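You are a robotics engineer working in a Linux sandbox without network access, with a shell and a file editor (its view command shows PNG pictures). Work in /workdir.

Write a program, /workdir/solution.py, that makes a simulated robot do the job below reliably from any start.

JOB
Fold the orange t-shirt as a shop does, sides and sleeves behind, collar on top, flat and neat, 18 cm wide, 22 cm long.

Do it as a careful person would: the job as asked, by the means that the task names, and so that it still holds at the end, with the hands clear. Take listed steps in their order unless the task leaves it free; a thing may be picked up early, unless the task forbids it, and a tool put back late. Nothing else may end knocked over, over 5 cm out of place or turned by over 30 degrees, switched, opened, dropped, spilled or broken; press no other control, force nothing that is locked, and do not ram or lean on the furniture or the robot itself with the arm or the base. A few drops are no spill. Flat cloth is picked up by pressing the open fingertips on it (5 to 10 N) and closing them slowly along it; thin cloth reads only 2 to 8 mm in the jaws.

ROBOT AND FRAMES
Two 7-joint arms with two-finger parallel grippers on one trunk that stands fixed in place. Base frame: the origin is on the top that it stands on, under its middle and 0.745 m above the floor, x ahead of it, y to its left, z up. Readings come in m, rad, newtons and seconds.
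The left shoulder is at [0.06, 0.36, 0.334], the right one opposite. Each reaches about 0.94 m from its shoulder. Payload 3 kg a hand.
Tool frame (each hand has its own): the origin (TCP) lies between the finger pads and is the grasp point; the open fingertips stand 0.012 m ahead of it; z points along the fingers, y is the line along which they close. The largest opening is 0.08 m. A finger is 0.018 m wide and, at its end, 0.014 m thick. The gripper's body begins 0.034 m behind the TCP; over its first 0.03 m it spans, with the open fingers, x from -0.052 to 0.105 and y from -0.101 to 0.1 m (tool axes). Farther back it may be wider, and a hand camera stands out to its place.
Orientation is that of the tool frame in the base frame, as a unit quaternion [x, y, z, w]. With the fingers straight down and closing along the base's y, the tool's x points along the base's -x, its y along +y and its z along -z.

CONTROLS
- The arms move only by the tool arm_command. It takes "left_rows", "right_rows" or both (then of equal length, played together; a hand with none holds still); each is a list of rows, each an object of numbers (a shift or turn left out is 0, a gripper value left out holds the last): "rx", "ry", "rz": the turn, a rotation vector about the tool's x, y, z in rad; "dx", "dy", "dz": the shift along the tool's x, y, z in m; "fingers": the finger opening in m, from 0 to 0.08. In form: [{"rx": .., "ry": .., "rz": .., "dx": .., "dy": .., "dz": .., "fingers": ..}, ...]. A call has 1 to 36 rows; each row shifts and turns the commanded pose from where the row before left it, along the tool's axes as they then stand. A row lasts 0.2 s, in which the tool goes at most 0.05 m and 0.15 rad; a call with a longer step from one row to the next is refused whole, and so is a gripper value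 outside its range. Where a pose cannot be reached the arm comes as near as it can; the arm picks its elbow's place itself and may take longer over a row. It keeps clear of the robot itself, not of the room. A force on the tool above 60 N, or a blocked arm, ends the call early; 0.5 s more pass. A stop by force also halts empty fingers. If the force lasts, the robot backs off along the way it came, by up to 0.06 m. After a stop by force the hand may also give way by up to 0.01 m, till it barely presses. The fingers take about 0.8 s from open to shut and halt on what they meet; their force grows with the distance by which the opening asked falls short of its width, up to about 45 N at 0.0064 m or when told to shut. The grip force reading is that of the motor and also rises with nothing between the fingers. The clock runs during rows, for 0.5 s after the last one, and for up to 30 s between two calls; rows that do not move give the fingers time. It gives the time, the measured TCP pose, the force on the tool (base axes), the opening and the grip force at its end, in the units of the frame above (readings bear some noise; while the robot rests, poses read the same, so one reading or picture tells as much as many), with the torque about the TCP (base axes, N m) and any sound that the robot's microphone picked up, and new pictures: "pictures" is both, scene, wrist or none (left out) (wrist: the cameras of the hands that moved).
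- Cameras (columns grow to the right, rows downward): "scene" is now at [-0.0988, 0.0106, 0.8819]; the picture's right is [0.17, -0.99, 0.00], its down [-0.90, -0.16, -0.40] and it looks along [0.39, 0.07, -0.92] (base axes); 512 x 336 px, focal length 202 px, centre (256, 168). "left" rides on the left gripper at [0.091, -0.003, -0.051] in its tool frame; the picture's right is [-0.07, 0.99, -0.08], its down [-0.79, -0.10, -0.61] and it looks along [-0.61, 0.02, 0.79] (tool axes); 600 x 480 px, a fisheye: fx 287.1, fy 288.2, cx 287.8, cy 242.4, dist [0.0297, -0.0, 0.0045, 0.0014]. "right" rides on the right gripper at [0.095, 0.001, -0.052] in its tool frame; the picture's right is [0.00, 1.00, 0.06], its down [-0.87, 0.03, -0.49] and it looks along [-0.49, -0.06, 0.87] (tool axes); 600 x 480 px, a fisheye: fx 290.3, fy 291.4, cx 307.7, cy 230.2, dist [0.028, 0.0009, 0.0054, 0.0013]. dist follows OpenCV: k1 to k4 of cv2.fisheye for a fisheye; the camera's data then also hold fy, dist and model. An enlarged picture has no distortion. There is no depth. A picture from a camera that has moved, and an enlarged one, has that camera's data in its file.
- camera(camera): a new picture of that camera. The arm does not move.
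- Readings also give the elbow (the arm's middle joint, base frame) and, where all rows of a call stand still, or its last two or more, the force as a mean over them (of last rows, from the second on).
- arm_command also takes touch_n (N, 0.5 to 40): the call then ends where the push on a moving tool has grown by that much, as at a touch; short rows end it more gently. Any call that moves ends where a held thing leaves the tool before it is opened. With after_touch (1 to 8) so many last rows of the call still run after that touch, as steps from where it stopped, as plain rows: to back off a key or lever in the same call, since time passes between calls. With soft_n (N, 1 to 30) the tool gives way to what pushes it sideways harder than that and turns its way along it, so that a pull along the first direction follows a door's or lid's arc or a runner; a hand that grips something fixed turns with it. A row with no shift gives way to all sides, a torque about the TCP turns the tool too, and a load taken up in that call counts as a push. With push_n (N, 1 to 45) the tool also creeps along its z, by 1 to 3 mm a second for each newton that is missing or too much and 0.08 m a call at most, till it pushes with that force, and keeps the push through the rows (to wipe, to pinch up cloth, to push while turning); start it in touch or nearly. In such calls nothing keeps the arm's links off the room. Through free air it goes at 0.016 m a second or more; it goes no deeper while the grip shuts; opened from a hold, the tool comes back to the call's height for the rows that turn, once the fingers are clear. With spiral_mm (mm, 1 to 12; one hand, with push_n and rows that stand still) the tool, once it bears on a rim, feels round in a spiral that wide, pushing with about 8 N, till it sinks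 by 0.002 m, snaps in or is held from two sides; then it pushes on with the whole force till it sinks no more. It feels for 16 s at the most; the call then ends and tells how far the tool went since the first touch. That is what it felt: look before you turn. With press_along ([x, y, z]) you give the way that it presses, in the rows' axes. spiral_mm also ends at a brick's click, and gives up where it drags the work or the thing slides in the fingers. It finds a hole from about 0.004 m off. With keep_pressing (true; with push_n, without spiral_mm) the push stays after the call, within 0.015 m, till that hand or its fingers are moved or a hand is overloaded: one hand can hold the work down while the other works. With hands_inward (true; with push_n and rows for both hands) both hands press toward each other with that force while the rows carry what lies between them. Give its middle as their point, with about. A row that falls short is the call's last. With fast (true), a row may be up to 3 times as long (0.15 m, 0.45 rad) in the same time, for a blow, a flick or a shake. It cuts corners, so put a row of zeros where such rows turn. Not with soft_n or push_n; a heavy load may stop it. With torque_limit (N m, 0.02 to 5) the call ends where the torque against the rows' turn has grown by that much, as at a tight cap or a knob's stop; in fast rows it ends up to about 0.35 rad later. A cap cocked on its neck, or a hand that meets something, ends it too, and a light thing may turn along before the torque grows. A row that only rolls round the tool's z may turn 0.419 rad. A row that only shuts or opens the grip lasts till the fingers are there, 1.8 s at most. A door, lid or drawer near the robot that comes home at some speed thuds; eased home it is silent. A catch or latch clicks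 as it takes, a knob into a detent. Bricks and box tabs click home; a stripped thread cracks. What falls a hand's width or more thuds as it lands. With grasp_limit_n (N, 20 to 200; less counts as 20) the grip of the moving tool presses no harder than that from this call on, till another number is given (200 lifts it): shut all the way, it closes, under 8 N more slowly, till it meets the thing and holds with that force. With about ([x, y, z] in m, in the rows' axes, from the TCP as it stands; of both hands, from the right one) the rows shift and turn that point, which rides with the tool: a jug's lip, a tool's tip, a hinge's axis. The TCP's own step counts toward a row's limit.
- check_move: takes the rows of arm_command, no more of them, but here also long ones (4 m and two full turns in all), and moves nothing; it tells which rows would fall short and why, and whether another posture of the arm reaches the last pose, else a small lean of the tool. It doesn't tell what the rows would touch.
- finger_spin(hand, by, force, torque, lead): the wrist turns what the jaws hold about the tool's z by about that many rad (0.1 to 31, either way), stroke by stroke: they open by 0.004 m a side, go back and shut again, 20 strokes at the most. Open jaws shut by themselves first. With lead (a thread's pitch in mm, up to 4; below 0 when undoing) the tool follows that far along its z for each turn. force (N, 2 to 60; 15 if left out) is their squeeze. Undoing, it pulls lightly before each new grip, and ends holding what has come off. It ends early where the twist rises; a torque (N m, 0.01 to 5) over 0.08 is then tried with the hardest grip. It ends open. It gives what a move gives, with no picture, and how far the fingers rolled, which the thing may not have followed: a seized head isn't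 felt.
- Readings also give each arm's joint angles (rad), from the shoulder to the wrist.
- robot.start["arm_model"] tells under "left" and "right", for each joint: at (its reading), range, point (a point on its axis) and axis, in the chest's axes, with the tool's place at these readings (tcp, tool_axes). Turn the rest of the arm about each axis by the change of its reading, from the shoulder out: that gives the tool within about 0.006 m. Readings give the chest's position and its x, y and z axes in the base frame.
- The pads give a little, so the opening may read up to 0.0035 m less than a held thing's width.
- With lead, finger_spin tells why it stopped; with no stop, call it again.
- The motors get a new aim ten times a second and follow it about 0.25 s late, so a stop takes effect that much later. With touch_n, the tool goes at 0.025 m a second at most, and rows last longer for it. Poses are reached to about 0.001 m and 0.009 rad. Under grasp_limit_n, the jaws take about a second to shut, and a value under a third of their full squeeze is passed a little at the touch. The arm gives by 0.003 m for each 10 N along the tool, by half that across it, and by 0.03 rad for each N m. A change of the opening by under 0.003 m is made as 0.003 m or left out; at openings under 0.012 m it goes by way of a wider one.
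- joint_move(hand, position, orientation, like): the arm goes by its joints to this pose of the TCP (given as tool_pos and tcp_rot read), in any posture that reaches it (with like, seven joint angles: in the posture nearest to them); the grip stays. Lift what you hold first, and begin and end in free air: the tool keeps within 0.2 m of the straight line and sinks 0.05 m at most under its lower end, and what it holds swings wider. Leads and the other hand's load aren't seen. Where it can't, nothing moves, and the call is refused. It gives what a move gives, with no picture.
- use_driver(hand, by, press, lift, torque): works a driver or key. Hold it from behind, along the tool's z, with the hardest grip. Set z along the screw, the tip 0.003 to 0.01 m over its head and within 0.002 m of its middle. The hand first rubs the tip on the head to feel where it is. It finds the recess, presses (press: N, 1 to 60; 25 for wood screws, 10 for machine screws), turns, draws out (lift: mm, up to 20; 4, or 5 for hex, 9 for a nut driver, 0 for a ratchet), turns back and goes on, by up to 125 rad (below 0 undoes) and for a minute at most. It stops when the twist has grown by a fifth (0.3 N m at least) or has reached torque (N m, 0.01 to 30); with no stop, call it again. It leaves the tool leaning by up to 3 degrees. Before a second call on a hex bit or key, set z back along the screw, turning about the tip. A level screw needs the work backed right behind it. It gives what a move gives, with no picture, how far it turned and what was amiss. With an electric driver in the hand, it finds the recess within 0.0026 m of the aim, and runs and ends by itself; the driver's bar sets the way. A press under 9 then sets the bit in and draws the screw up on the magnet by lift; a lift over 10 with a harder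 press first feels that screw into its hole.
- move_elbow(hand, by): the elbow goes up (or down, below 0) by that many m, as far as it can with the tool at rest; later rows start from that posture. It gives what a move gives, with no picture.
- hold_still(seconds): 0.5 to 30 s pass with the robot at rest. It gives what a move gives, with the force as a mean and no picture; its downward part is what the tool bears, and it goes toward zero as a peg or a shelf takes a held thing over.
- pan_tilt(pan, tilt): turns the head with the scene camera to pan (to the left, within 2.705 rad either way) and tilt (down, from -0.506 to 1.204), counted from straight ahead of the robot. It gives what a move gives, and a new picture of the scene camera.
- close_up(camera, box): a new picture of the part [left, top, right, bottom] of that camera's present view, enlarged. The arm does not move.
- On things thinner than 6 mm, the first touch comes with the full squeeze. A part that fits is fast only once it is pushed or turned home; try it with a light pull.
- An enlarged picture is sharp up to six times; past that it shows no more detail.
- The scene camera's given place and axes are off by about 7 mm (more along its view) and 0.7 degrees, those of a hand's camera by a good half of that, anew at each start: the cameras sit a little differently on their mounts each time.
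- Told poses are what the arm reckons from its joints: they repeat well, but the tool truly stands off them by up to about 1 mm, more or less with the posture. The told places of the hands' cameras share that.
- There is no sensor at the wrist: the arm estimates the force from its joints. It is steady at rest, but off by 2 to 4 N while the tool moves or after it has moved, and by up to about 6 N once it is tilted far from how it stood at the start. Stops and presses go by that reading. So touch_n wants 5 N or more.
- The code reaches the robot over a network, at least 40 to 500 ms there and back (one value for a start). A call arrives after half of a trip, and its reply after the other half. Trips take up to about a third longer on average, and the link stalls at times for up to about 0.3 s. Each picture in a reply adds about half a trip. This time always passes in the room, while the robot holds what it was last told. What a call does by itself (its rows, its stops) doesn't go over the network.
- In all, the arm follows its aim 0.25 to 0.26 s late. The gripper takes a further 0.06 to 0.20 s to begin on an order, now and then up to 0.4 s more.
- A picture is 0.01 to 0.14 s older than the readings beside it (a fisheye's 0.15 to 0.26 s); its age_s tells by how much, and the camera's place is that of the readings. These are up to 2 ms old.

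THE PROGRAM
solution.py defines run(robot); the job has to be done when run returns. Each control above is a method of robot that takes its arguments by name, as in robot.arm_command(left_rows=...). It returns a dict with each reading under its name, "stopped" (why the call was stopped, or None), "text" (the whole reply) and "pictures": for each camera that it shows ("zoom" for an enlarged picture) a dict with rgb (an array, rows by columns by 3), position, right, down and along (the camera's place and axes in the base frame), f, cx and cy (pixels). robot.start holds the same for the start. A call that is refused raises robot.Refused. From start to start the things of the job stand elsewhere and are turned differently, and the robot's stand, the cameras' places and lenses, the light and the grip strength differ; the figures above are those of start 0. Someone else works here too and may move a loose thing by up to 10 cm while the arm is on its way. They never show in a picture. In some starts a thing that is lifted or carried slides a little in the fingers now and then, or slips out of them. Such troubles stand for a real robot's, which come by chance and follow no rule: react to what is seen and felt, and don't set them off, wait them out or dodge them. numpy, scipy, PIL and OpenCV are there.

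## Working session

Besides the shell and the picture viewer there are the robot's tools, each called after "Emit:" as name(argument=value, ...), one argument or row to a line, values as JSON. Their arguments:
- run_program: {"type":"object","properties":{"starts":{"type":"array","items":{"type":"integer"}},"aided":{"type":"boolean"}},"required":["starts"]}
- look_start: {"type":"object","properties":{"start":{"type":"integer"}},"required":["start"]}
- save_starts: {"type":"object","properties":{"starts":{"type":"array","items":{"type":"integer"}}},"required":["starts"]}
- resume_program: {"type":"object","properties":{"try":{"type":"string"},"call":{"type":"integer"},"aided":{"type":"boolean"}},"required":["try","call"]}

Start 0 reads:
time: 0.0
left_tool_pos: [0.4271, 0.5188, 0.2679]
left_tcp_rot: [0.001, 1.0, 0.0, 0.001]
left_force: [0.0, 0.0, 0.0]
left_torque: [0.0, 0.0, 0.0]
left_gripper_width: 0.08
left_finger_force: 0.1
left_joint angles: [-0.387, -0.365, -0.023, 2.634, -0.01, 0.871, -0.403]
left_elbow: [0.0259, 0.3478, 0.6591]
right_tool_pos: [0.5977, -0.0554, 0.3307]
right_tcp_rot: [0.0, 1.0, 0.0, 0.0]
right_force: [0.0, 0.0, 0.0]
right_torque: [0.0, 0.0, 0.0]
right_gripper_width: 0.08
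right_finger_force: 0.0
right_joint angles: [0.435, 0.213, 0.087, 1.794, -0.021, 1.134, 0.529]
right_elbow: [0.19, -0.291, 0.6248]
chest position: [0.0, -0.0001, 0.334]
chest axes: [[1.0, -0.0004, 0.0], [0.0004, 1.0, 0.0], [0.0, 0.0, 1.0]]
head pan, tilt: [0.171, 1.161]
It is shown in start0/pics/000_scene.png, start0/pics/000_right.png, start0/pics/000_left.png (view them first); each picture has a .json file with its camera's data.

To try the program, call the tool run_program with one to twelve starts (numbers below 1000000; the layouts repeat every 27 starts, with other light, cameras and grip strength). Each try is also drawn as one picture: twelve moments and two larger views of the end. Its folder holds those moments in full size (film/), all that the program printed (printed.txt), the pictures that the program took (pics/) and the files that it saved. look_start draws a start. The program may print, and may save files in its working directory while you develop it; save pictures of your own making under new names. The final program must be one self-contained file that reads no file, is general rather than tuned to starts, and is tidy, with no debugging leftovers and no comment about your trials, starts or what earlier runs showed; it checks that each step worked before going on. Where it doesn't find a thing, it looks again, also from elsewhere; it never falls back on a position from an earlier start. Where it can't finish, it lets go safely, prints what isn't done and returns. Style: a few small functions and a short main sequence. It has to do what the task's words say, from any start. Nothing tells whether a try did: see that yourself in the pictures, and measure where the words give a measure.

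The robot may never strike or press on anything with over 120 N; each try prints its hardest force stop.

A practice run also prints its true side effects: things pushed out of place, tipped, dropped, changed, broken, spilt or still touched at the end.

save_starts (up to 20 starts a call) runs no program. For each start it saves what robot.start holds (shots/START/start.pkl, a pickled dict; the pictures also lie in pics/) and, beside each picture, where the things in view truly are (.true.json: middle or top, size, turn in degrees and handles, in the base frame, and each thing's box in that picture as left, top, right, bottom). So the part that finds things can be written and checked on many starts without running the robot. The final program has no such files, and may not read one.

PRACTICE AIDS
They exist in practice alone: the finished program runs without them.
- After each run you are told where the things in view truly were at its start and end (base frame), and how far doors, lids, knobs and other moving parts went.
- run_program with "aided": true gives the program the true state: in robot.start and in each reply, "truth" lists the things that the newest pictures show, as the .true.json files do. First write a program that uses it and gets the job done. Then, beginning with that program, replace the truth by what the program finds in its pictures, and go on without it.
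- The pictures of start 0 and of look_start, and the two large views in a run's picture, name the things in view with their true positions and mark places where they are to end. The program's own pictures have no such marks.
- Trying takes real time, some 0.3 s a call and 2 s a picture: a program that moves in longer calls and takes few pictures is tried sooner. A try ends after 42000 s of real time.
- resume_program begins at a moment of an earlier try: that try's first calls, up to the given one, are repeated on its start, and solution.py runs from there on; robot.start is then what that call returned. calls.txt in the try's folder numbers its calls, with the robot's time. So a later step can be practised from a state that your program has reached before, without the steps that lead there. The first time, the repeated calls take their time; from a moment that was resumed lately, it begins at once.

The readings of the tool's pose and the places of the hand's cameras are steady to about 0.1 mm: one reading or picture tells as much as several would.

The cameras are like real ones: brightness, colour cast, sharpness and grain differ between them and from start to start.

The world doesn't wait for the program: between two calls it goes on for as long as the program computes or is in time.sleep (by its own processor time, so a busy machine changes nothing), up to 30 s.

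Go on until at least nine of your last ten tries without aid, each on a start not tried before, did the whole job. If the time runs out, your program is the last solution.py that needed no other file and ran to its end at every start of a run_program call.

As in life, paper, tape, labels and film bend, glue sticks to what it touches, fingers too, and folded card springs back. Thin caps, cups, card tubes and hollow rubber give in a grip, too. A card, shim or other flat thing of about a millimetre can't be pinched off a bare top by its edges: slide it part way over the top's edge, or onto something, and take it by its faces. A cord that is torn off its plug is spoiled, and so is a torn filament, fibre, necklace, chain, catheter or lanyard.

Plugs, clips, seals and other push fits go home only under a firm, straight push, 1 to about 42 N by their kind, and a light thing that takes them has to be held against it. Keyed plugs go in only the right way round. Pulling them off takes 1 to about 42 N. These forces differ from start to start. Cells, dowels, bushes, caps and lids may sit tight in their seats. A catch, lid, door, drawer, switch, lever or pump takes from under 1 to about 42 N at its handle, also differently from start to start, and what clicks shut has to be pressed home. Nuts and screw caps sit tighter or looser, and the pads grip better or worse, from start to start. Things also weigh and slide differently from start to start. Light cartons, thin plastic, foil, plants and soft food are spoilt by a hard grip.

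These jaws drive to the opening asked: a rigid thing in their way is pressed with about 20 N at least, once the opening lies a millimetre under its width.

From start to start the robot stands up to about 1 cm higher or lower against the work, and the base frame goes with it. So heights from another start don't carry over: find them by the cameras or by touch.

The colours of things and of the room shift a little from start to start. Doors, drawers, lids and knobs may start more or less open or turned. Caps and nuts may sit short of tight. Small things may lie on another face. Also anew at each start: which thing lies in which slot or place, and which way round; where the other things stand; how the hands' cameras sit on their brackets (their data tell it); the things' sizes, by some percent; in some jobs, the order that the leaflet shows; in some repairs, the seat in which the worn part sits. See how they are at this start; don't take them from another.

```bash
cd /workdir && ls -laR . | head -50 && cat start0/pics/*.json; nproc; free -g
```

```text
.:
total 16
drwxr-xr-x  4 agent agent 4096 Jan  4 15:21 .
drwxr-xr-x 22 root  root  4096 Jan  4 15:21 ..
drwxr-xr-x  2 agent agent 4096 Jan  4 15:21 pics
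drwxr-xr-x  3 agent agent 4096 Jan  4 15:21 start0

./pics:
total 8
drwxr-xr-x 2 agent agent 4096 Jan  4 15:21 .
drwxr-xr-x 4 agent agent 4096 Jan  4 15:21 ..

./start0:
total 12
drwxr-xr-x 3 agent agent 4096 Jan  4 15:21 .
drwxr-xr-x 4 agent agent 4096 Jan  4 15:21 ..
drwxr-xr-x 2 agent agent 4096 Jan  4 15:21 pics

./start0/pics:
total 984
drwxr-xr-x 2 agent agent   4096 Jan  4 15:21 .
drwxr-xr-x 3 agent agent   4096 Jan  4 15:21 ..
-rw-r--r-- 1 agent agent    270 Jan  1  1970 000_left.json
-rw-r--r-- 1 agent agent 387455 Jan  1  1970 000_left.png
-rw-r--r-- 1 agent agent    274 Jan  1  1970 000_right.json
-rw-r--r-- 1 agent agent 322159 Jan  1  1970 000_right.png
-rw-r--r-- 1 agent agent    197 Jan  1  1970 000_scene.json
-rw-r--r-- 1 agent agent 273339 Jan  1  1970 000_scene.png
{"position": [0.3361, 0.5146, 0.3191], "right": [0.0724, 0.9944, 0.0774], "down": [0.7848, -0.1047, 0.6108], "along": [0.6155, 0.0165, -0.788], "f": 287.1, "cx": 287.8, "cy": 242.4, "fy": 288.2, "dist": [0.0297, -0.0, 0.0045, 0.0014], "model": "fisheye", "age_s": 0.236}{"position": [0.5026, -0.0557, 0.3827], "right": [-0.0025, 0.9979, -0.065], "down": [0.8703, 0.0343, 0.4913], "along": [0.4924, -0.0553, -0.8686], "f": 290.3, "cx": 307.7, "cy": 230.2, "fy": 291.4, "dist": [0.028, 0.0009, 0.0054, 0.0013], "model": "fisheye", "age_s": 0.213}{"position": [-0.0988, 0.0106, 0.8819], "right": [0.1693, -0.9856, 0.0], "down": [-0.9037, -0.1552, -0.399], "along": [0.3932, 0.0675, -0.917], "f": 201.6, "cx": 256.0, "cy": 168.0, "age_s": 0.042}2
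               total        used        free      shared  buff/cache   available
Mem:               3           0           3           0           0           3
Swap:              0           0           0
```

View /workdir/start0/pics/000_scene.png

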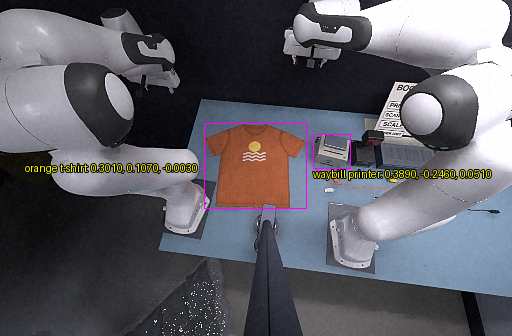

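View /workdir/start0/pics/000_right.png

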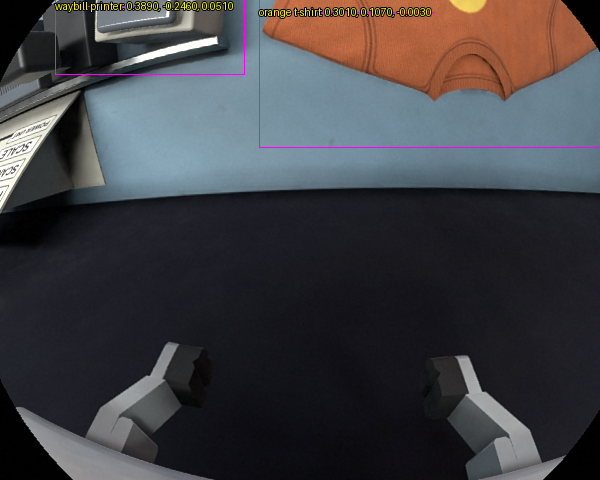

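View /workdir/start0/pics/000_left.png

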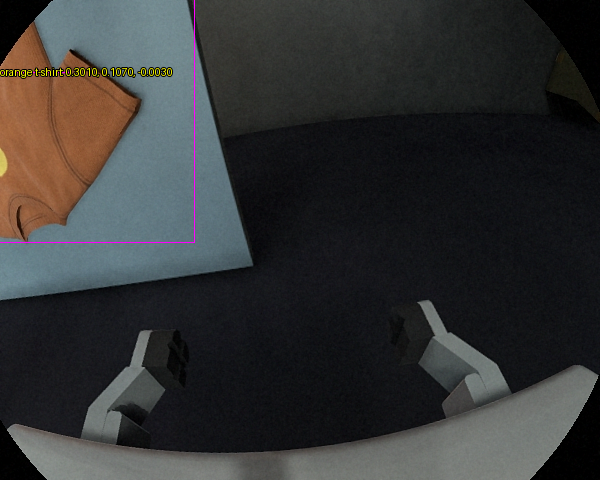

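Emit:
save_starts(
  starts=[0,1,2,3,4,5,6,7,8,9,10,11,12,13,14,15,16,17,18,19],
)

```text
shots/0: start.pkl, pics/000_scene.true.json, pics/000_right.true.json, pics/000_left.true.json
shots/1: start.pkl, pics/000_scene.true.json, pics/000_right.true.json, pics/000_left.true.json
shots/2: start.pkl, pics/000_scene.true.json, pics/000_right.true.json, pics/000_left.true.json
shots/3: start.pkl, pics/000_scene.true.json, pics/000_right.true.json, pics/000_left.true.json
shots/4: start.pkl, pics/000_scene.true.json, pics/000_right.true.json, pics/000_left.true.json
shots/5: start.pkl, pics/000_scene.true.json, pics/000_right.true.json, pics/000_left.true.json
shots/6: start.pkl, pics/000_scene.true.json, pics/000_right.true.json, pics/000_left.true.json
shots/7: start.pkl, pics/000_scene.true.json, pics/000_right.true.json, pics/000_left.true.json
shots/8: start.pkl, pics/000_scene.true.json, pics/000_right.true.json, pics/000_left.true.json
shots/9: start.pkl, pics/000_scene.true.json, pics/000_right.true.json, pics/000_left.true.json
shots/10: start.pkl, pics/000_scene.true.json, pics/000_right.true.json, pics/000_left.true.json
shots/11: start.pkl, pics/000_scene.true.json, pics/000_right.true.json, pics/000_left.true.json
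shots/12: start.pkl, pics/000_scene.true.json, pics/000_right.true.json, pics/000_left.true.json
shots/13: start.pkl, pics/000_scene.true.json, pics/000_right.true.json, pics/000_left.true.json
shots/14: start.pkl, pics/000_scene.true.json, pics/000_right.true.json, pics/000_left.true.json
shots/15: start.pkl, pics/000_scene.true.json, pics/000_right.true.json, pics/000_left.true.json
shots/16: start.pkl, pics/000_scene.true.json, pics/000_right.true.json, pics/000_left.true.json
shots/17: start.pkl, pics/000_scene.true.json, pics/000_right.true.json, pics/000_left.true.json
shots/18: start.pkl, pics/000_scene.true.json, pics/000_right.true.json, pics/000_left.true.json
shots/19: start.pkl, pics/000_scene.true.json, pics/000_right.true.json, pics/000_left.true.json
```

Emit:
look_start(
  start=1,
)

```text
time: 0.0
left_tool_pos: [0.5428, 0.4362, 0.2522]
left_tcp_rot: [0.0, 1.0, 0.0, 0.0]
left_force: [0.0, 0.0, 0.0]
left_torque: [0.0, 0.0, 0.0]
left_gripper_width: 0.08
left_finger_force: 0.1
left_joint angles: [-0.143, -0.07, -0.014, 2.374, -0.002, 0.836, -0.155]
left_elbow: [0.12, 0.3701, 0.6551]
right_tool_pos: [0.6033, -0.0389, 0.256]
right_tcp_rot: [0.001, 1.0, 0.0, 0.0]
right_force: [0.0, 0.0, 0.0]
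right_torque: [0.0, 0.0, 0.0]
right_gripper_width: 0.08
right_finger_force: 0.1
right_joint angles: [0.473, 0.321, 0.066, 1.84, -0.024, 0.981, 0.552]
right_elbow: [0.216, -0.2741, 0.608]
chest position: [0.0001, -0.0001, 0.334]
chest axes: [[1.0, -0.0001, 0.0], [0.0001, 1.0, 0.0], [0.0, 0.0, 1.0]]
head pan, tilt: [0.433, 1.183]
pictures: runs/002_start1/pics/000_scene.png, runs/002_start1/pics/000_right.png, runs/002_start1/pics/000_left.png
```

Emit:
save_starts(
  starts=[20,21,22,23,24,25,26],
)

```text
shots/20: start.pkl, pics/000_scene.true.json, pics/000_right.true.json, pics/000_left.true.json
shots/21: start.pkl, pics/000_scene.true.json, pics/000_right.true.json, pics/000_left.true.json
shots/22: start.pkl, pics/000_scene.true.json, pics/000_right.true.json, pics/000_left.true.json
shots/23: start.pkl, pics/000_scene.true.json, pics/000_right.true.json, pics/000_left.true.json
shots/24: start.pkl, pics/000_scene.true.json, pics/000_right.true.json, pics/000_left.true.json
shots/25: start.pkl, pics/000_scene.true.json, pics/000_right.true.json, pics/000_left.true.json
shots/26: start.pkl, pics/000_scene.true.json, pics/000_right.true.json, pics/000_left.true.json
```

```bash
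cd /workdir && cat shots/0/pics/000_scene.true.json; echo; python3 -c "
import pickle
d=pickle.load(open('shots/0/start.pkl','rb'))
for k,v in d.items():
    if k=='pictures':
        for c,p in v.items(): print(c,{kk:(vv if kk!='rgb' else vv.shape) for kk,vv in p.items()})
    else: print(k,repr(v))
"; pip list 2>/dev/null; python3 --version; which gcc g++ cc clang
```

```text
{"time_s": 0.0, "things": [{"name": "orange t-shirt", "centre": [0.301, 0.107, -0.003], "corners": [[0.376, 0.374, -0.002], [0.046, 0.237, -0.003], [0.097, -0.092, -0.003], [0.452, -0.125, -0.002]], "top_z": 0.003, "own_corners": [[0.046, 0.237, -0.003], [0.097, -0.092, -0.003], [0.452, -0.125, -0.002], [0.376, 0.374, -0.002]], "lies_open": 1.0, "neck": [0.501, 0.138, -0.003], "box": [204, 123, 306, 208]}, {"name": "waybill printer", "centre": [0.389, -0.246, 0.051], "size": [0.13, 0.11, 0.111], "yaw": -96.0, "tilt": 0, "foot_top_z": [-0.005, 0.106], "box": [313, 134, 350, 168]}]}
stopped None
text 'time: 0.0\nleft_tool_pos: [0.4271, 0.5188, 0.2679]\nleft_tcp_rot: [0.001, 1.0, 0.0, 0.001]\nleft_force: [0.0, 0.0, 0.0]\nleft_torque: [0.0, 0.0, 0.0]\nleft_gripper_width: 0.08\nleft_finger_force: 0.1\nleft_joint angles: [-0.387, -0.365, -0.023, 2.634, -0.01, 0.871, -0.403]\nleft_elbow: [0.0259, 0.3478, 0.6591]\nright_tool_pos: [0.5977, -0.0554, 0.3307]\nright_tcp_rot: [0.0, 1.0, 0.0, 0.0]\nright_force: [0.0, 0.0, 0.0]\nright_torque: [0.0, 0.0, 0.0]\nright_gripper_width: 0.08\nright_finger_force: 0.0\nright_joint angles: [0.435, 0.213, 0.087, 1.794, -0.021, 1.134, 0.529]\nright_elbow: [0.19, -0.291, 0.6248]\nchest position: [0.0, -0.0001, 0.334]\nchest axes: [[1.0, -0.0004, 0.0], [0.0004, 1.0, 0.0], [0.0, 0.0, 1.0]]\nhead pan, tilt: [0.171, 1.161]'
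time 0.0
left_tool_pos [0.4271, 0.5188, 0.2679]
left_tcp_rot [0.001, 1.0, 0.0, 0.001]
left_force [0.0, 0.0, 0.0]
left_torque [0.0, 0.0, 0.0]
left_gripper_width 0.08
left_finger_force 0.1
left_joint angles [-0.387, -0.365, -0.023, 2.634, -0.01, 0.871, -0.403]
left_elbow [0.0259, 0.3478, 0.6591]
right_tool_pos [0.5977, -0.0554, 0.3307]
right_tcp_rot [0.0, 1.0, 0.0, 0.0]
right_force [0.0, 0.0, 0.0]
right_torque [0.0, 0.0, 0.0]
right_gripper_width 0.08
right_finger_force 0.0
right_joint angles [0.435, 0.213, 0.087, 1.794, -0.021, 1.134, 0.529]
right_elbow [0.19, -0.291, 0.6248]
chest position [0.0, -0.0001, 0.334]
chest axes [[1.0, -0.0004, 0.0], [0.0004, 1.0, 0.0], [0.0, 0.0, 1.0]]
head pan, tilt [0.171, 1.161]
scene {'position': array([-0.0988,  0.0106,  0.8819]), 'right': array([ 0.1693, -0.9856,  0.    ]), 'down': array([-0.9037, -0.1552, -0.399 ]), 'along': array([ 0.3932,  0.0675, -0.917 ]), 'f': 201.6, 'cx': 256.0, 'cy': 168.0, 'age_s': 0.042, 'rgb': (336, 512, 3)}
right {'position': array([ 0.5026, -0.0557,  0.3827]), 'right': array([-0.0025,  0.9979, -0.065 ]), 'down': array([0.8703, 0.0343, 0.4913]), 'along': array([ 0.4924, -0.0553, -0.8686]), 'f': 290.3, 'cx': 307.7, 'cy': 230.2, 'fy': 291.4, 'dist': array([0.028 , 0.0009, 0.0054, 0.0013]), 'model': 'fisheye', 'age_s': 0.213, 'rgb': (480, 600, 3)}
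left {'position': array([0.3361, 0.5146, 0.3191]), 'right': array([0.0724, 0.9944, 0.0774]), 'down': array([ 0.7848, -0.1047,  0.6108]), 'along': array([ 0.6155,  0.0165, -0.788 ]), 'f': 287.1, 'cx': 287.8, 'cy': 242.4, 'fy': 288.2, 'dist': array([ 0.0297, -0.    ,  0.0045,  0.0014]), 'model': 'fisheye', 'age_s': 0.236, 'rgb': (480, 600, 3)}
arm_model {'left': {'at': [-0.38746, -0.36495, -0.02199, 2.6344, -0.01012, 0.87057, -0.40265], 'range': [[-2.86234, 2.86234], [-1.72788, 1.72788], [-2.86234, 2.86234], [0.10472, 3.03687], [-2.86234, 2.86234], [-0.57596, 3.12414], [-3.64774, 2.07694]], 'point': [[0.06, 0.36, 0.0], [0.06, 0.36, 0.0], [-0.0444, 0.3174, 0.2952], [0.0262, 0.3482, 0.3247], [0.3454, 0.4846, 0.1408], [0.3454, 0.4846, 0.1408], [0.4265, 0.5191, 0.034]], 'axis': [[0.0, 0.0, -1.0], [-0.3779, 0.9258, 0.0], [0.3305, 0.1349, -0.9341], [-0.3969, 0.9178, -0.0079], [-0.7048, -0.2992, 0.6432], [-0.3909, 0.9204, -0.0001], [-0.0015, -0.0005, 1.0]], 'slides': [False, False, False, False, False, False, False], 'tcp': [0.4267, 0.5191, -0.066], 'tool_axes': [[-1.0, 0.001, -0.0015], [0.001, 1.0, 0.0005], [0.0015, 0.0005, -1.0]]}, 'right': {'at': [0.43511, 0.21345, 0.08727, 1.79507, -0.02025, 1.13411, 0.52901], 'range': [[-2.86234, 2.86234], [-1.72788, 1.72788], [-2.86234, 2.86234], [0.10472, 3.03687], [-2.86234, 2.86234], [-0.57596, 3.12414], [-3.64774, 2.07694]], 'point': [[0.06, -0.36, 0.0], [0.06, -0.36, 0.0], [0.1207, -0.3318, 0.3089], [0.1905, -0.2914, 0.2914], [0.5219, -0.0997, 0.2037], [0.5219, -0.0997, 0.2037], [0.5979, -0.0553, 0.0967]], 'axis': [[0.0, 0.0, 1.0], [-0.4215, 0.9068, 0.0], [0.1922, 0.0893, 0.9773], [-0.4971, 0.8675, 0.0185], [0.7823, 0.4572, -0.4231], [-0.5046, 0.8634, 0.0001], [-0.0002, 0.0, -1.0]], 'slides': [False, False, False, False, False, False,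 False], 'tcp': [0.5978, -0.0553, -0.0033], 'tool_axes': [[-1.0, 0.0001, 0.0002], [0.0001, 1.0, 0.0], [-0.0002, 0.0, -1.0]]}}
Python 3.13.15which: no gcc in (/usr/local/sbin:/usr/local/bin:/usr/sbin:/usr/bin:/sbin:/bin)
which: no g++ in (/usr/local/sbin:/usr/local/bin:/usr/sbin:/usr/bin:/sbin:/bin)
which: no cc in (/usr/local/sbin:/usr/local/bin:/usr/sbin:/usr/bin:/sbin:/bin)
which: no clang in (/usr/local/sbin:/usr/local/bin:/usr/sbin:/usr/bin:/sbin:/bin)
```

```bash
cd /workdir && mkdir -p dev && python3 -c "
import pickle,json,numpy as np,cv2
from PIL import Image
ims=[]
for s in range(27):
    d=pickle.load(open(f'shots/{s}/start.pkl','rb'))
    t=json.load(open(f'shots/{s}/pics/000_scene.true.json'))
    for th in t['things']:
        if 'shirt' in th['name']:
            c=np.array(th['own_corners']); n=np.array(th['neck'])
            hem=(c[0]+c[1])/2
            v=n-hem
            print(s,th['centre'],'hemw %.3f len %.3f span %.3f ang %.1f'%(np.linalg.norm(c[0]-c[1]),np.linalg.norm(v),np.linalg.norm(c[2]-c[3]),np.degrees(np.arctan2(v[1],v[0]))),th['top_z'],th['lies_open'],[ (o['name'],o['centre']) for o in t['things'] if o is not th], set(th)-{'name','centre','corners','top_z','own_corners','lies_open','neck','box'})
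    im=d['pictures']['scene']['rgb'].copy()
    cv2.putText(im,str(s),(5,325),0,0.8,(255,255,0),2)
    ims.append(im)
for k in range(3):
    Image.fromarray(np.vstack([np.hstack(ims[k*9+i*3:k*9+i*3+3]) for i in range(3)])).save(f'dev/mont{k}.png')
"; python3 -c "import importlib.metadata as m; print([(d.name,d.version) for d in m.distributions()])"
```

```text
0 [0.301, 0.107, -0.003] hemw 0.333 len 0.434 span 0.505 ang 8.7 0.003 1.0 [('waybill printer', [0.389, -0.246, 0.051])] set()
1 [0.322, 0.093, -0.006] hemw 0.332 len 0.434 span 0.504 ang 8.0 0.0 1.0 [('waybill printer', [0.419, -0.282, 0.047]), ('orange plug', [0.309, -0.259, -0.003])] set()
2 [0.293, 0.088, -0.007] hemw 0.333 len 0.435 span 0.505 ang 1.0 0.0 1.0 [('waybill printer', [0.349, -0.239, 0.047])] set()
3 [0.368, 0.086, -0.004] hemw 0.332 len 0.435 span 0.504 ang 2.5 0.002 1.0 [('waybill printer', [0.406, -0.273, 0.049])] set()
4 [0.388, 0.071, -0.005] hemw 0.332 len 0.435 span 0.505 ang -9.3 0.001 1.0 [('waybill printer', [0.45, -0.298, 0.048]), ('orange plug', [0.321, -0.2, -0.002]), ('desk scanner', [0.433, -0.437, 0.075])] set()
5 [0.427, 0.151, -0.006] hemw 0.333 len 0.435 span 0.504 ang -7.5 0.0 1.0 [('waybill printer', [0.405, -0.22, 0.047])] set()
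6 [0.463, 0.179, -0.002] hemw 0.333 len 0.435 span 0.504 ang 8.3 0.004 1.0 [('waybill printer', [0.462, -0.135, 0.051]), ('orange plug', [0.348, -0.169, 0.001]), ('desk scanner', [0.497, -0.283, 0.079])] set()
7 [0.425, 0.107, -0.007] hemw 0.332 len 0.434 span 0.505 ang -11.3 -0.001 1.0 [('waybill printer', [0.424, -0.276, 0.046]), ('orange plug', [0.278, -0.218, -0.004]), ('desk scanner', [0.376, -0.446, 0.074])] set()
8 [0.373, 0.093, -0.002] hemw 0.333 len 0.435 span 0.505 ang -20.3 0.004 1.0 [('waybill printer', [0.451, -0.281, 0.051]), ('orange plug', [0.339, -0.242, 0.001])] set()
9 [0.394, 0.066, 0.001] hemw 0.333 len 0.435 span 0.504 ang 4.4 0.008 1.0 [('waybill printer', [0.408, -0.274, 0.054]), ('orange plug', [0.306, -0.218, 0.004])] set()
10 [0.332, 0.058, -0.005] hemw 0.332 len 0.434 span 0.505 ang -0.4 0.0 1.0 [('waybill printer', [0.401, -0.293, 0.048])] set()
11 [0.447, 0.099, 0.0] hemw 0.333 len 0.435 span 0.505 ang 4.6 0.006 1.0 [('waybill printer', [0.412, -0.294, 0.053]), ('orange plug', [0.312, -0.243, 0.003]), ('desk scanner', [0.382, -0.431, 0.081])] set()
12 [0.423, 0.177, -0.002] hemw 0.333 len 0.435 span 0.505 ang -3.1 0.004 1.0 [('waybill printer', [0.467, -0.172, 0.051]), ('desk scanner', [0.512, -0.323, 0.078])] set()
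13 [0.378, 0.114, -0.004] hemw 0.333 len 0.434 span 0.505 ang 8.4 0.003 1.0 [('waybill printer', [0.364, -0.288, 0.049]), ('orange plug', [0.265, -0.24, -0.001])] set()
14 [0.363, 0.097, -0.002] hemw 0.333 len 0.434 span 0.505 ang 5.0 0.005 1.0 [('waybill printer', [0.432, -0.259, 0.052])] set()
15 [0.437, 0.115, -0.005] hemw 0.333 len 0.435 span 0.505 ang -10.1 0.001 1.0 [('waybill printer', [0.367, -0.273, 0.048]), ('desk scanner', [0.384, -0.418, 0.076])] set()
16 [0.337, 0.08, 0.001] hemw 0.333 len 0.434 span 0.504 ang 6.7 0.007 1.0 [('waybill printer', [0.453, -0.264, 0.055])] set()
17 [0.394, 0.126, 0.001] hemw 0.333 len 0.434 span 0.505 ang 12.6 0.007 1.0 [('waybill printer', [0.44, -0.242, 0.054]), ('orange plug', [0.329, -0.179, 0.004]), ('desk scanner', [0.463, -0.394, 0.082])] set()
18 [0.399, 0.251, -0.005] hemw 0.333 len 0.434 span 0.505 ang 1.4 0.001 1.0 [('waybill printer', [0.404, -0.159, 0.049]), ('orange plug', [0.29, -0.091, -0.001])] set()
19 [0.389, 0.122, -0.004] hemw 0.333 len 0.434 span 0.505 ang -7.9 0.002 1.0 [('waybill printer', [0.4, -0.285, 0.049]), ('orange plug', [0.28, -0.279, -0.001]), ('desk scanner', [0.372, -0.429, 0.077]), ('white plug', [0.189, -0.274, -0.001])] set()
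20 [0.45, 0.139, -0.007] hemw 0.333 len 0.435 span 0.504 ang -1.9 -0.001 1.0 [('waybill printer', [0.396, -0.23, 0.046]), ('orange plug', [0.292, -0.249, -0.004]), ('desk scanner', [0.413, -0.393, 0.074])] set()
21 [0.46, 0.161, -0.006] hemw 0.333 len 0.434 span 0.505 ang -4.9 0.0 1.0 [('waybill printer', [0.413, -0.268, 0.048])] set()
22 [0.436, 0.124, 0.001] hemw 0.333 len 0.434 span 0.505 ang -6.4 0.007 1.0 [('waybill printer', [0.433, -0.259, 0.054]), ('orange plug', [0.322, -0.256, 0.004]), ('desk scanner', [0.451, -0.401, 0.082])] set()
23 [0.456, 0.189, -0.002] hemw 0.332 len 0.435 span 0.504 ang 1.8 0.004 1.0 [('waybill printer', [0.438, -0.214, 0.051]), ('desk scanner', [0.465, -0.368, 0.079])] set()
24 [0.459, 0.209, 0.0] hemw 0.333 len 0.435 span 0.505 ang 5.7 0.006 1.0 [('waybill printer', [0.487, -0.215, 0.054]), ('orange plug', [0.375, -0.212, 0.004]), ('desk scanner', [0.511, -0.371, 0.081]), ('white plug', [0.306, -0.201, 0.004])] set()
25 [0.387, 0.089, -0.004] hemw 0.333 len 0.434 span 0.505 ang 3.1 0.002 1.0 [('waybill printer', [0.379, -0.302, 0.05])] set()
26 [0.326, 0.078, -0.004] hemw 0.333 len 0.435 span 0.505 ang 0.5 0.001 1.0 [('waybill printer', [0.324, -0.264, 0.049])] set()
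[('opencv-python-headless', '4.12.0.88'), ('PyOpenGL', '3.1.10'), ('scipy', '1.16.1'), ('pillow', '12.3.0'), ('fsspec', '2024.12.0'), ('numpy', '2.3.5'), ('absl-py', '2.2.2'), ('glfw', '2.10.0'), ('mujoco', '3.10.0'), ('etils', '1.12.0'), ('typing_extensions', '4.15.0'), ('importlib_resources', '6.4.4'), ('zipp', '3.21.0')]
```

View /workdir/dev/mont0.png

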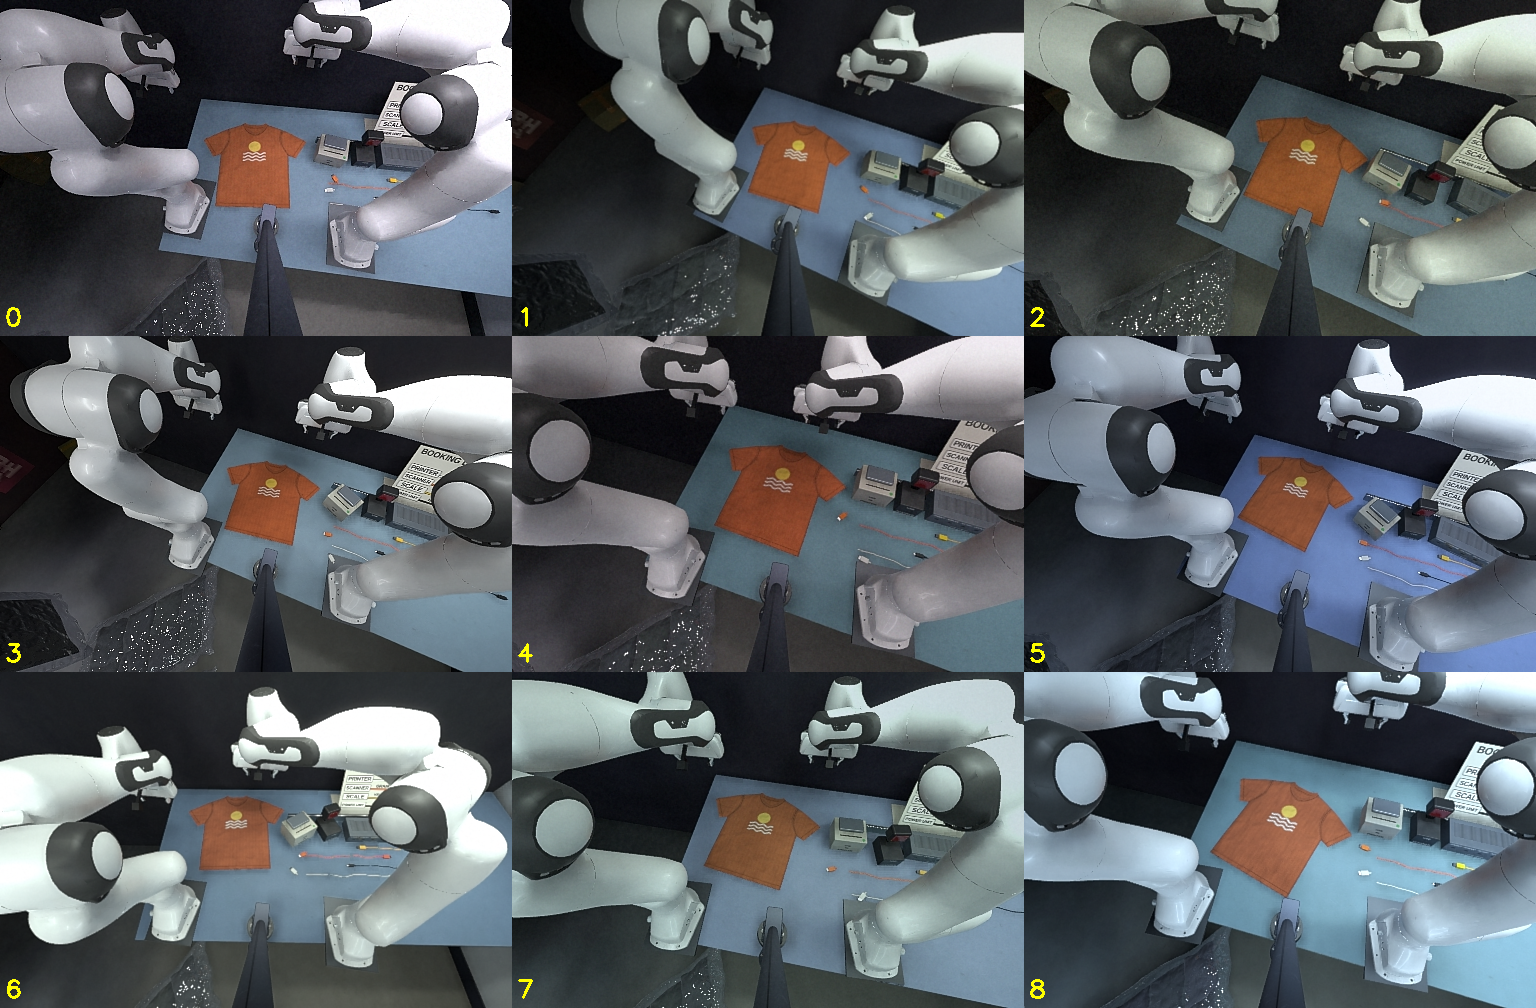

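View /workdir/dev/mont1.png

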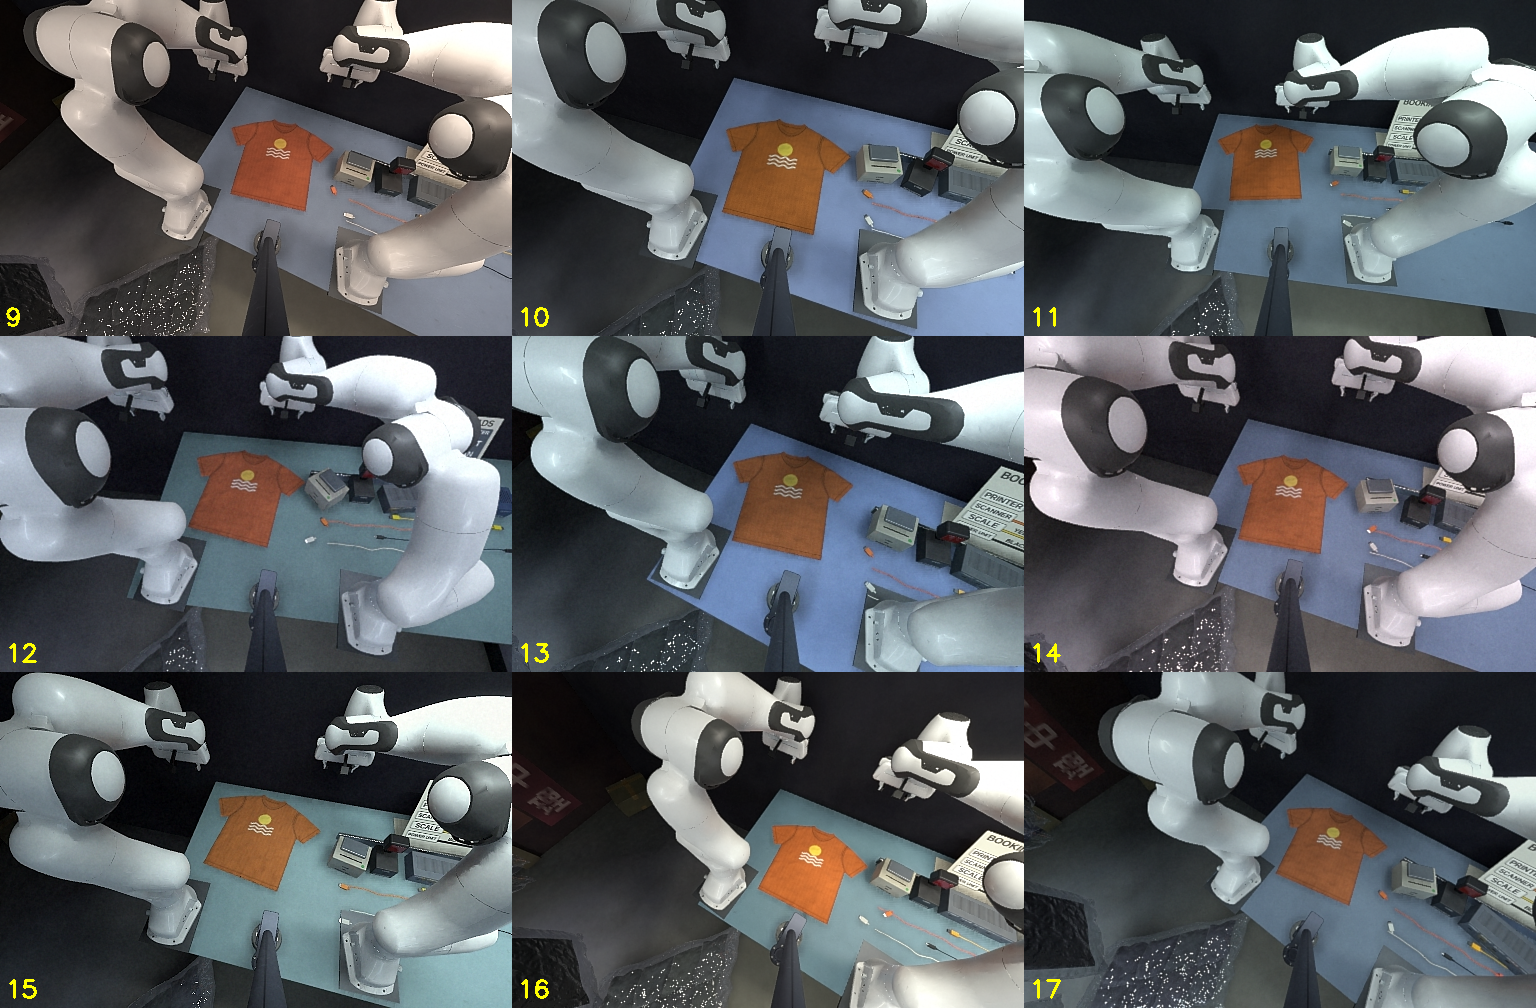

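```bash
cd /workdir && cat > dev/lib0.py <<'EOF'
import time
import numpy as np, cv2
from scipy.spatial.transform import Rotation as Rot, Slerp

def down(yaw=0.0):
    return Rot.from_euler('z', yaw) * Rot.from_quat([0, 1, 0, 0])

class Bot:
    def __init__(s, robot):
        s.r = robot; s.last = robot.start; s.t0=time.time()
    def pose(s, h):
        return np.array(s.last[h + '_tool_pos']), Rot.from_quat(s.last[h + '_tcp_rot'])
    def log(s, tag):
        l = s.last
        print('%-14s t=%.1f real=%.0f stop=%s' % (tag, l['time'], time.time()-s.t0, l['stopped']))
        for h in ('left', 'right'):
            print('    ', h, l[h + '_tool_pos'], l[h+'_tcp_rot'], 'F', l[h + '_force'], 'w', l[h + '_gripper_width'], l[h + '_finger_force'])
    def rows(s, h, pts, fingers=None):
        p, R = s.pose(h); out = []
        for q, Q in pts:
            d = R.inv().apply(q - p); r = (R.inv() * Q).as_rotvec()
            row = dict(dx=d[0], dy=d[1], dz=d[2], rx=r[0], ry=r[1], rz=r[2])
            if fingers is not None: row['fingers'] = fingers
            out.append({k: float(v) for k, v in row.items()}); p, R = q, Q
        return out
    def cmd(s, tag, rows, **kw):
        s.last = s.r.arm_command(**{h + '_rows': r for h, r in rows.items()}, **kw); s.log(tag); return s.last
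    def go(s, tag, goals, step=0.04, fingers=None, **kw):
        n = 1
        for h, (q, Q) in goals.items():
            p, R = s.pose(h)
            n = max(n, int(np.ceil(np.linalg.norm(np.array(q) - p) / step)), int(np.ceil((R.inv() * Q).magnitude() / 0.14)))
        rows = {}
        for h, (q, Q) in goals.items():
            p, R = s.pose(h); v = (R.inv() * Q).as_rotvec()
            rows[h] = s.rows(h, [(p + (np.array(q) - p) * t, R * Rot.from_rotvec(v * t)) for t in np.arange(1, n + 1) / n], fingers)
        for i in range(0, n, 36):
            s.cmd(tag, {h: r[i:i + 36] for h, r in rows.items()}, **kw)
            if s.last['stopped']: break
        return s.last

def project(pic, P):
    d = np.atleast_2d(P) - pic['position']
    x, y, z = d @ pic['right'], d @ pic['down'], d @ pic['along']
    if pic.get('model') == 'fisheye':
        r = np.hypot(x, y); th = np.arctan2(r, z); k = pic['dist']
        td = th * (1 + k[0] * th**2 + k[1] * th**4 + k[2] * th**6 + k[3] * th**8)
        return np.stack([pic['cx'] + pic['f'] * td * x / np.maximum(r, 1e-9), pic['cy'] + pic['fy'] * td * y / np.maximum(r, 1e-9)], -1)
    return np.stack([pic['cx'] + pic['f'] * x / z, pic['cy'] + pic['f'] * y / z], -1)
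EOF
cat dev/lib0.py > solution.py; cat >> solution.py <<'EOF'

def run(robot):
    b = Bot(robot)
    print(robot.start['truth'])
    tr = robot.start['truth']
    sh = [t for t in (tr['things'] if isinstance(tr, dict) else tr) if 'shirt' in t['name']][0]
    x0, y0, x1, y1 = sh['box']
    r = robot.close_up(camera='scene', box=[x0 - 15, y0 - 15, x1 + 15, y1 + 15])
    print(r['text'], {k: (v if k != 'rgb' else v.shape) for k, v in r['pictures']['zoom'].items()})
    c = np.array(sh['own_corners']); n = np.array(sh['neck']); hem = (c[0] + c[1]) / 2
    u = (n - hem); u[2] = 0; u /= np.linalg.norm(u); v = np.array([-u[1], u[0], 0]); yaw = np.arctan2(u[1], u[0])
    P = {'left': hem + u * 0.025 + v * 0.125, 'right': hem + u * 0.025 - v * 0.125}
    Q = {'left': down(yaw - np.pi / 2), 'right': down(yaw + np.pi / 2)}
    Z = np.array([0, 0, 1.])
    b.go('above', {h: (P[h] + Z * 0.2, Q[h]) for h in P}, fingers=0.04)
    b.go('near', {h: (P[h] + Z * 0.035, Q[h]) for h in P}, pictures='both')
    for h in P:
        b.go('touch', {h: (P[h] - Z * 0.005, Q[h])}, step=0.003, touch_n=6)
        print(b.last['text'])
        b.cmd('pinch', {h: [dict(fingers=float(w)) for w in np.linspace(0.036, 0, 10)]}, push_n=7, pictures='wrist')
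        print(b.last['text'])
    b.go('lift', {h: (P[h] + Z * 0.06 + u * 0.01, Q[h]) for h in P}, step=0.015, pictures='both')
    b.go('lift', {h: (P[h] + Z * 0.2 + u * 0.1, Q[h]) for h in P}, step=0.02, pictures='both')
    print(b.last['truth'])
EOF
```

```text
(no output)
```

Emit:
run_program(
  starts=[11],
  aided=true,
)

```text
start 11: the program crashed; ended at 0 s after 0 calls; force stops 0; side effects: none; picture: runs/004_start11/film.png
truly, at the start (base frame, m): orange t-shirt middle [0.447, 0.099, 0.0], its own corners (two of the hem, then the upper outer ends) [[0.202, 0.246, 0.0], [0.229, -0.086, 0.0], [0.581, -0.144, 0.001], [0.54, 0.359, 0.001]], the middle of its top edge [0.649, 0.115, 0.0], 100% lying open; waybill printer middle [0.412, -0.294, 0.053], turned -94.0 degrees; orange plug middle [0.312, -0.243, 0.003], turned 26.0 degrees; desk scanner middle [0.382, -0.431, 0.081], turned -96.0 degrees
truly, at the end (base frame, m): orange t-shirt middle [0.447, 0.099, 0.0], its own corners (two of the hem, then the upper outer ends) [[0.202, 0.246, 0.0], [0.229, -0.086, 0.0], [0.581, -0.144, 0.001], [0.54, 0.359, 0.001]], the middle of its top edge [0.649, 0.115, 0.0], 100% lying open; waybill printer middle [0.412, -0.294, 0.053], turned -94.0 degrees; orange plug middle [0.312, -0.243, 0.003], turned 26.0 degrees; desk scanner middle [0.382, -0.431, 0.081], turned -96.0 degrees
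[{'name': 'orange t-shirt', 'centre': [0.447, 0.099, 0.0], 'corners': [[0.54, 0.359, 0.001], [0.202, 0.246, 0.0], [0.229, -0.086, 0.0], [0.581, -0.144, 0.001]], 'top_z': 0.006, 'own_corners': [[0.202, 0.246, 0.0], [0.229, -0.086, 0.0], [0.581, -0.144, 0.001], [0.54, 0.359, 0.001]], 'lies_open': 1.0, 'neck': [0.649, 0.115, 0.0]}, {'name': 'waybill printer', 'centre': [0.412, -0.294, 0.053], 'size': [0.13, 0.11, 0.111], 'yaw': -94.0, 'tilt': 0, 'foot_top_z': [-0.002, 0.109]}, {'name': 'orange plug', 'centre': [0.312, -0.243, 0.003], 'size': [0.018, 0.011, 0.047], 'yaw': 26.0, 'tilt': 90, 'foot_top_z': [-0.002, 0.009]}, {'name': 'desk scanner', 'centre': [0.382, -0.431, 0.081], 'size': [0.085, 0.11, 0.166], 'yaw': -96.0, 'tilt': 0, 'foot_top_z': [-0.002, 0.164]}]
Traceback (most recent call last):
  File "solution.py", line 56, in run
    x0, y0, x1, y1 = sh['box']
                     ~~^^^^^^^
KeyError: 'box'
```

```bash
cd /workdir && python3 - <<'EOF'
s=open('solution.py').read()
s=s.replace("x0, y0, x1, y1 = sh['box']","uv = project(robot.start['pictures']['scene'], np.array(sh['own_corners'] + [sh['neck']])); x0, y0 = map(int, uv.min(0)); x1, y1 = map(int, uv.max(0))")
open('solution.py','w').write(s)
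EOF
```

```text
(no output)
```

Emit:
run_program(
  starts=[11],
  aided=true,
)

```text
start 11: the program ran to its end; ended at 32 s after 11 calls; force stops 0; side effects: return tee is still touched; picture: runs/005_start11/film.png
truly, at the start (base frame, m): orange t-shirt middle [0.447, 0.099, 0.0], its own corners (two of the hem, then the upper outer ends) [[0.202, 0.246, 0.0], [0.229, -0.086, 0.0], [0.581, -0.144, 0.001], [0.54, 0.359, 0.001]], the middle of its top edge [0.649, 0.115, 0.0], 100% lying open; waybill printer middle [0.412, -0.294, 0.053], turned -94.0 degrees; orange plug middle [0.312, -0.243, 0.003], turned 26.0 degrees; desk scanner middle [0.382, -0.431, 0.081], turned -96.0 degrees
truly, at the end (base frame, m): orange t-shirt middle [0.452, 0.075, 0.033], its own corners (two of the hem, then the upper outer ends) [[0.248, 0.073, 0.0], [0.342, -0.063, 0.174], [0.56, -0.154, -0.001], [0.511, 0.341, 0.0]], the middle of its top edge [0.631, 0.102, 0.0], 77% lying open; orange plug middle [0.312, -0.243, 0.003], turned 26.0 degrees; waybill printer middle [0.412, -0.294, 0.053], turned -94.0 degrees; white plug middle [0.124, -0.284, 0.003], turned -29.0 degrees; desk scanner middle [0.382, -0.431, 0.081], turned -96.0 degrees
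   left [0.2642, 0.2218, 0.1789] [0.626, 0.779, -0.001, -0.01] F [-0.1, -0.2, 1.2] w 0.0 34.9
     right [0.2523, -0.0431, 0.013] [0.729, -0.684, -0.002, -0.001] F [0.6, -1.3, 2.1] w 0.0031 45.5
time: 28.1
left_tool_pos: [0.2642, 0.2218, 0.1789]
left_tcp_rot: [0.626, 0.779, -0.001, -0.01]
left_force: [-0.1, -0.2, 1.2]
left_mean force: [0.03, -0.11, 1.06]
left_torque: [0.04, 0.01, -0.14]
left_gripper_width: 0.0
left_finger_force: 34.9
left_joint angles: [-0.398, -1.723, 1.351, 3.033, 1.353, 1.759, -1.649]
left_elbow: [-0.1991, 0.1641, 0.304]
right_tool_pos: [0.2523, -0.0431, 0.013]
right_tcp_rot: [0.729, -0.684, -0.002, -0.001]
right_force: [0.6, -1.3, 2.1]
right_mean force: [-0.37, -1.18, 6.83]
right_torque: [0.23, -0.31, -0.03]
right_gripper_width: 0.0031
right_finger_force: 45.5
right_joint angles: [0.911, 0.361, 0.042, 2.745, -0.291, 0.033, -0.393]
right_elbow: [0.1729, -0.2091, 0.6001]
right joints allow a turn about the tool's z of: [3.491, -4.014]
chest position: [0.0001, -0.0, 0.3338]
chest axes: [[1.0, 0.0, 0.0001], [0.0, 1.0, 0.0001], [-0.0001, -0.0001, 1.0]]
head pan, tilt: [0.045, 1.073]
lift           t=29.0 real=54 stop=None
     left [0.2641, 0.2198, 0.1728] [0.63, 0.777, -0.001, -0.01] F [-0.2, 1.6, 2.0] w 0.0 34.9
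     right [0.2528, -0.0438, 0.015] [0.729, -0.684, -0.003, 0.001] F [0.0, -1.0, -1.2] w 0.0031 45.6
lift           t=32.1 real=73 stop=None
     left [0.3306, 0.2151, 0.1997] [0.676, 0.737, 0.0, -0.003] F [-1.2, 1.2, 1.5] w 0.0 34.4
     right [0.3488, -0.0332, 0.2005] [0.736, -0.677, 0.005, 0.001] F [-0.6, -1.7, -2.2] w 0.003 45.0
[{'name': 'orange t-shirt', 'centre': [0.452, 0.075, 0.033], 'corners': [[0.5, 0.347, 0.001], [0.248, 0.073, 0.0], [0.55, -0.162, 0.0], [0.653, 0.05, 0.0]], 'top_z': 0.202, 'own_corners': [[0.248, 0.073, 0.0], [0.342, -0.063, 0.175], [0.56, -0.154, -0.001], [0.511, 0.341, 0.0]], 'lies_open': 0.77, 'neck': [0.631, 0.102, 0.0]}, {'name': 'orange plug', 'centre': [0.312, -0.243, 0.003], 'size': [0.018, 0.011, 0.047], 'yaw': 26.0, 'tilt': 90, 'foot_top_z': [-0.002, 0.009]}, {'name': 'waybill printer', 'centre': [0.412, -0.294, 0.053], 'size': [0.13, 0.11, 0.111], 'yaw': -94.0, 'tilt': 0, 'foot_top_z': [-0.002, 0.109]}, {'name': 'white plug', 'centre': [0.124, -0.284, 0.003], 'size': [0.018, 0.011, 0.047], 'yaw': -29.0, 'tilt': 90, 'foot_top_z': [-0.002, 0.009]}, {'name': 'desk scanner', 'centre': [0.382, -0.431, 0.081], 'size': [0.085, 0.11, 0.166], 'yaw': -96.0, 'tilt': 0, 'foot_top_z': [-0.002, 0.164]}]
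```

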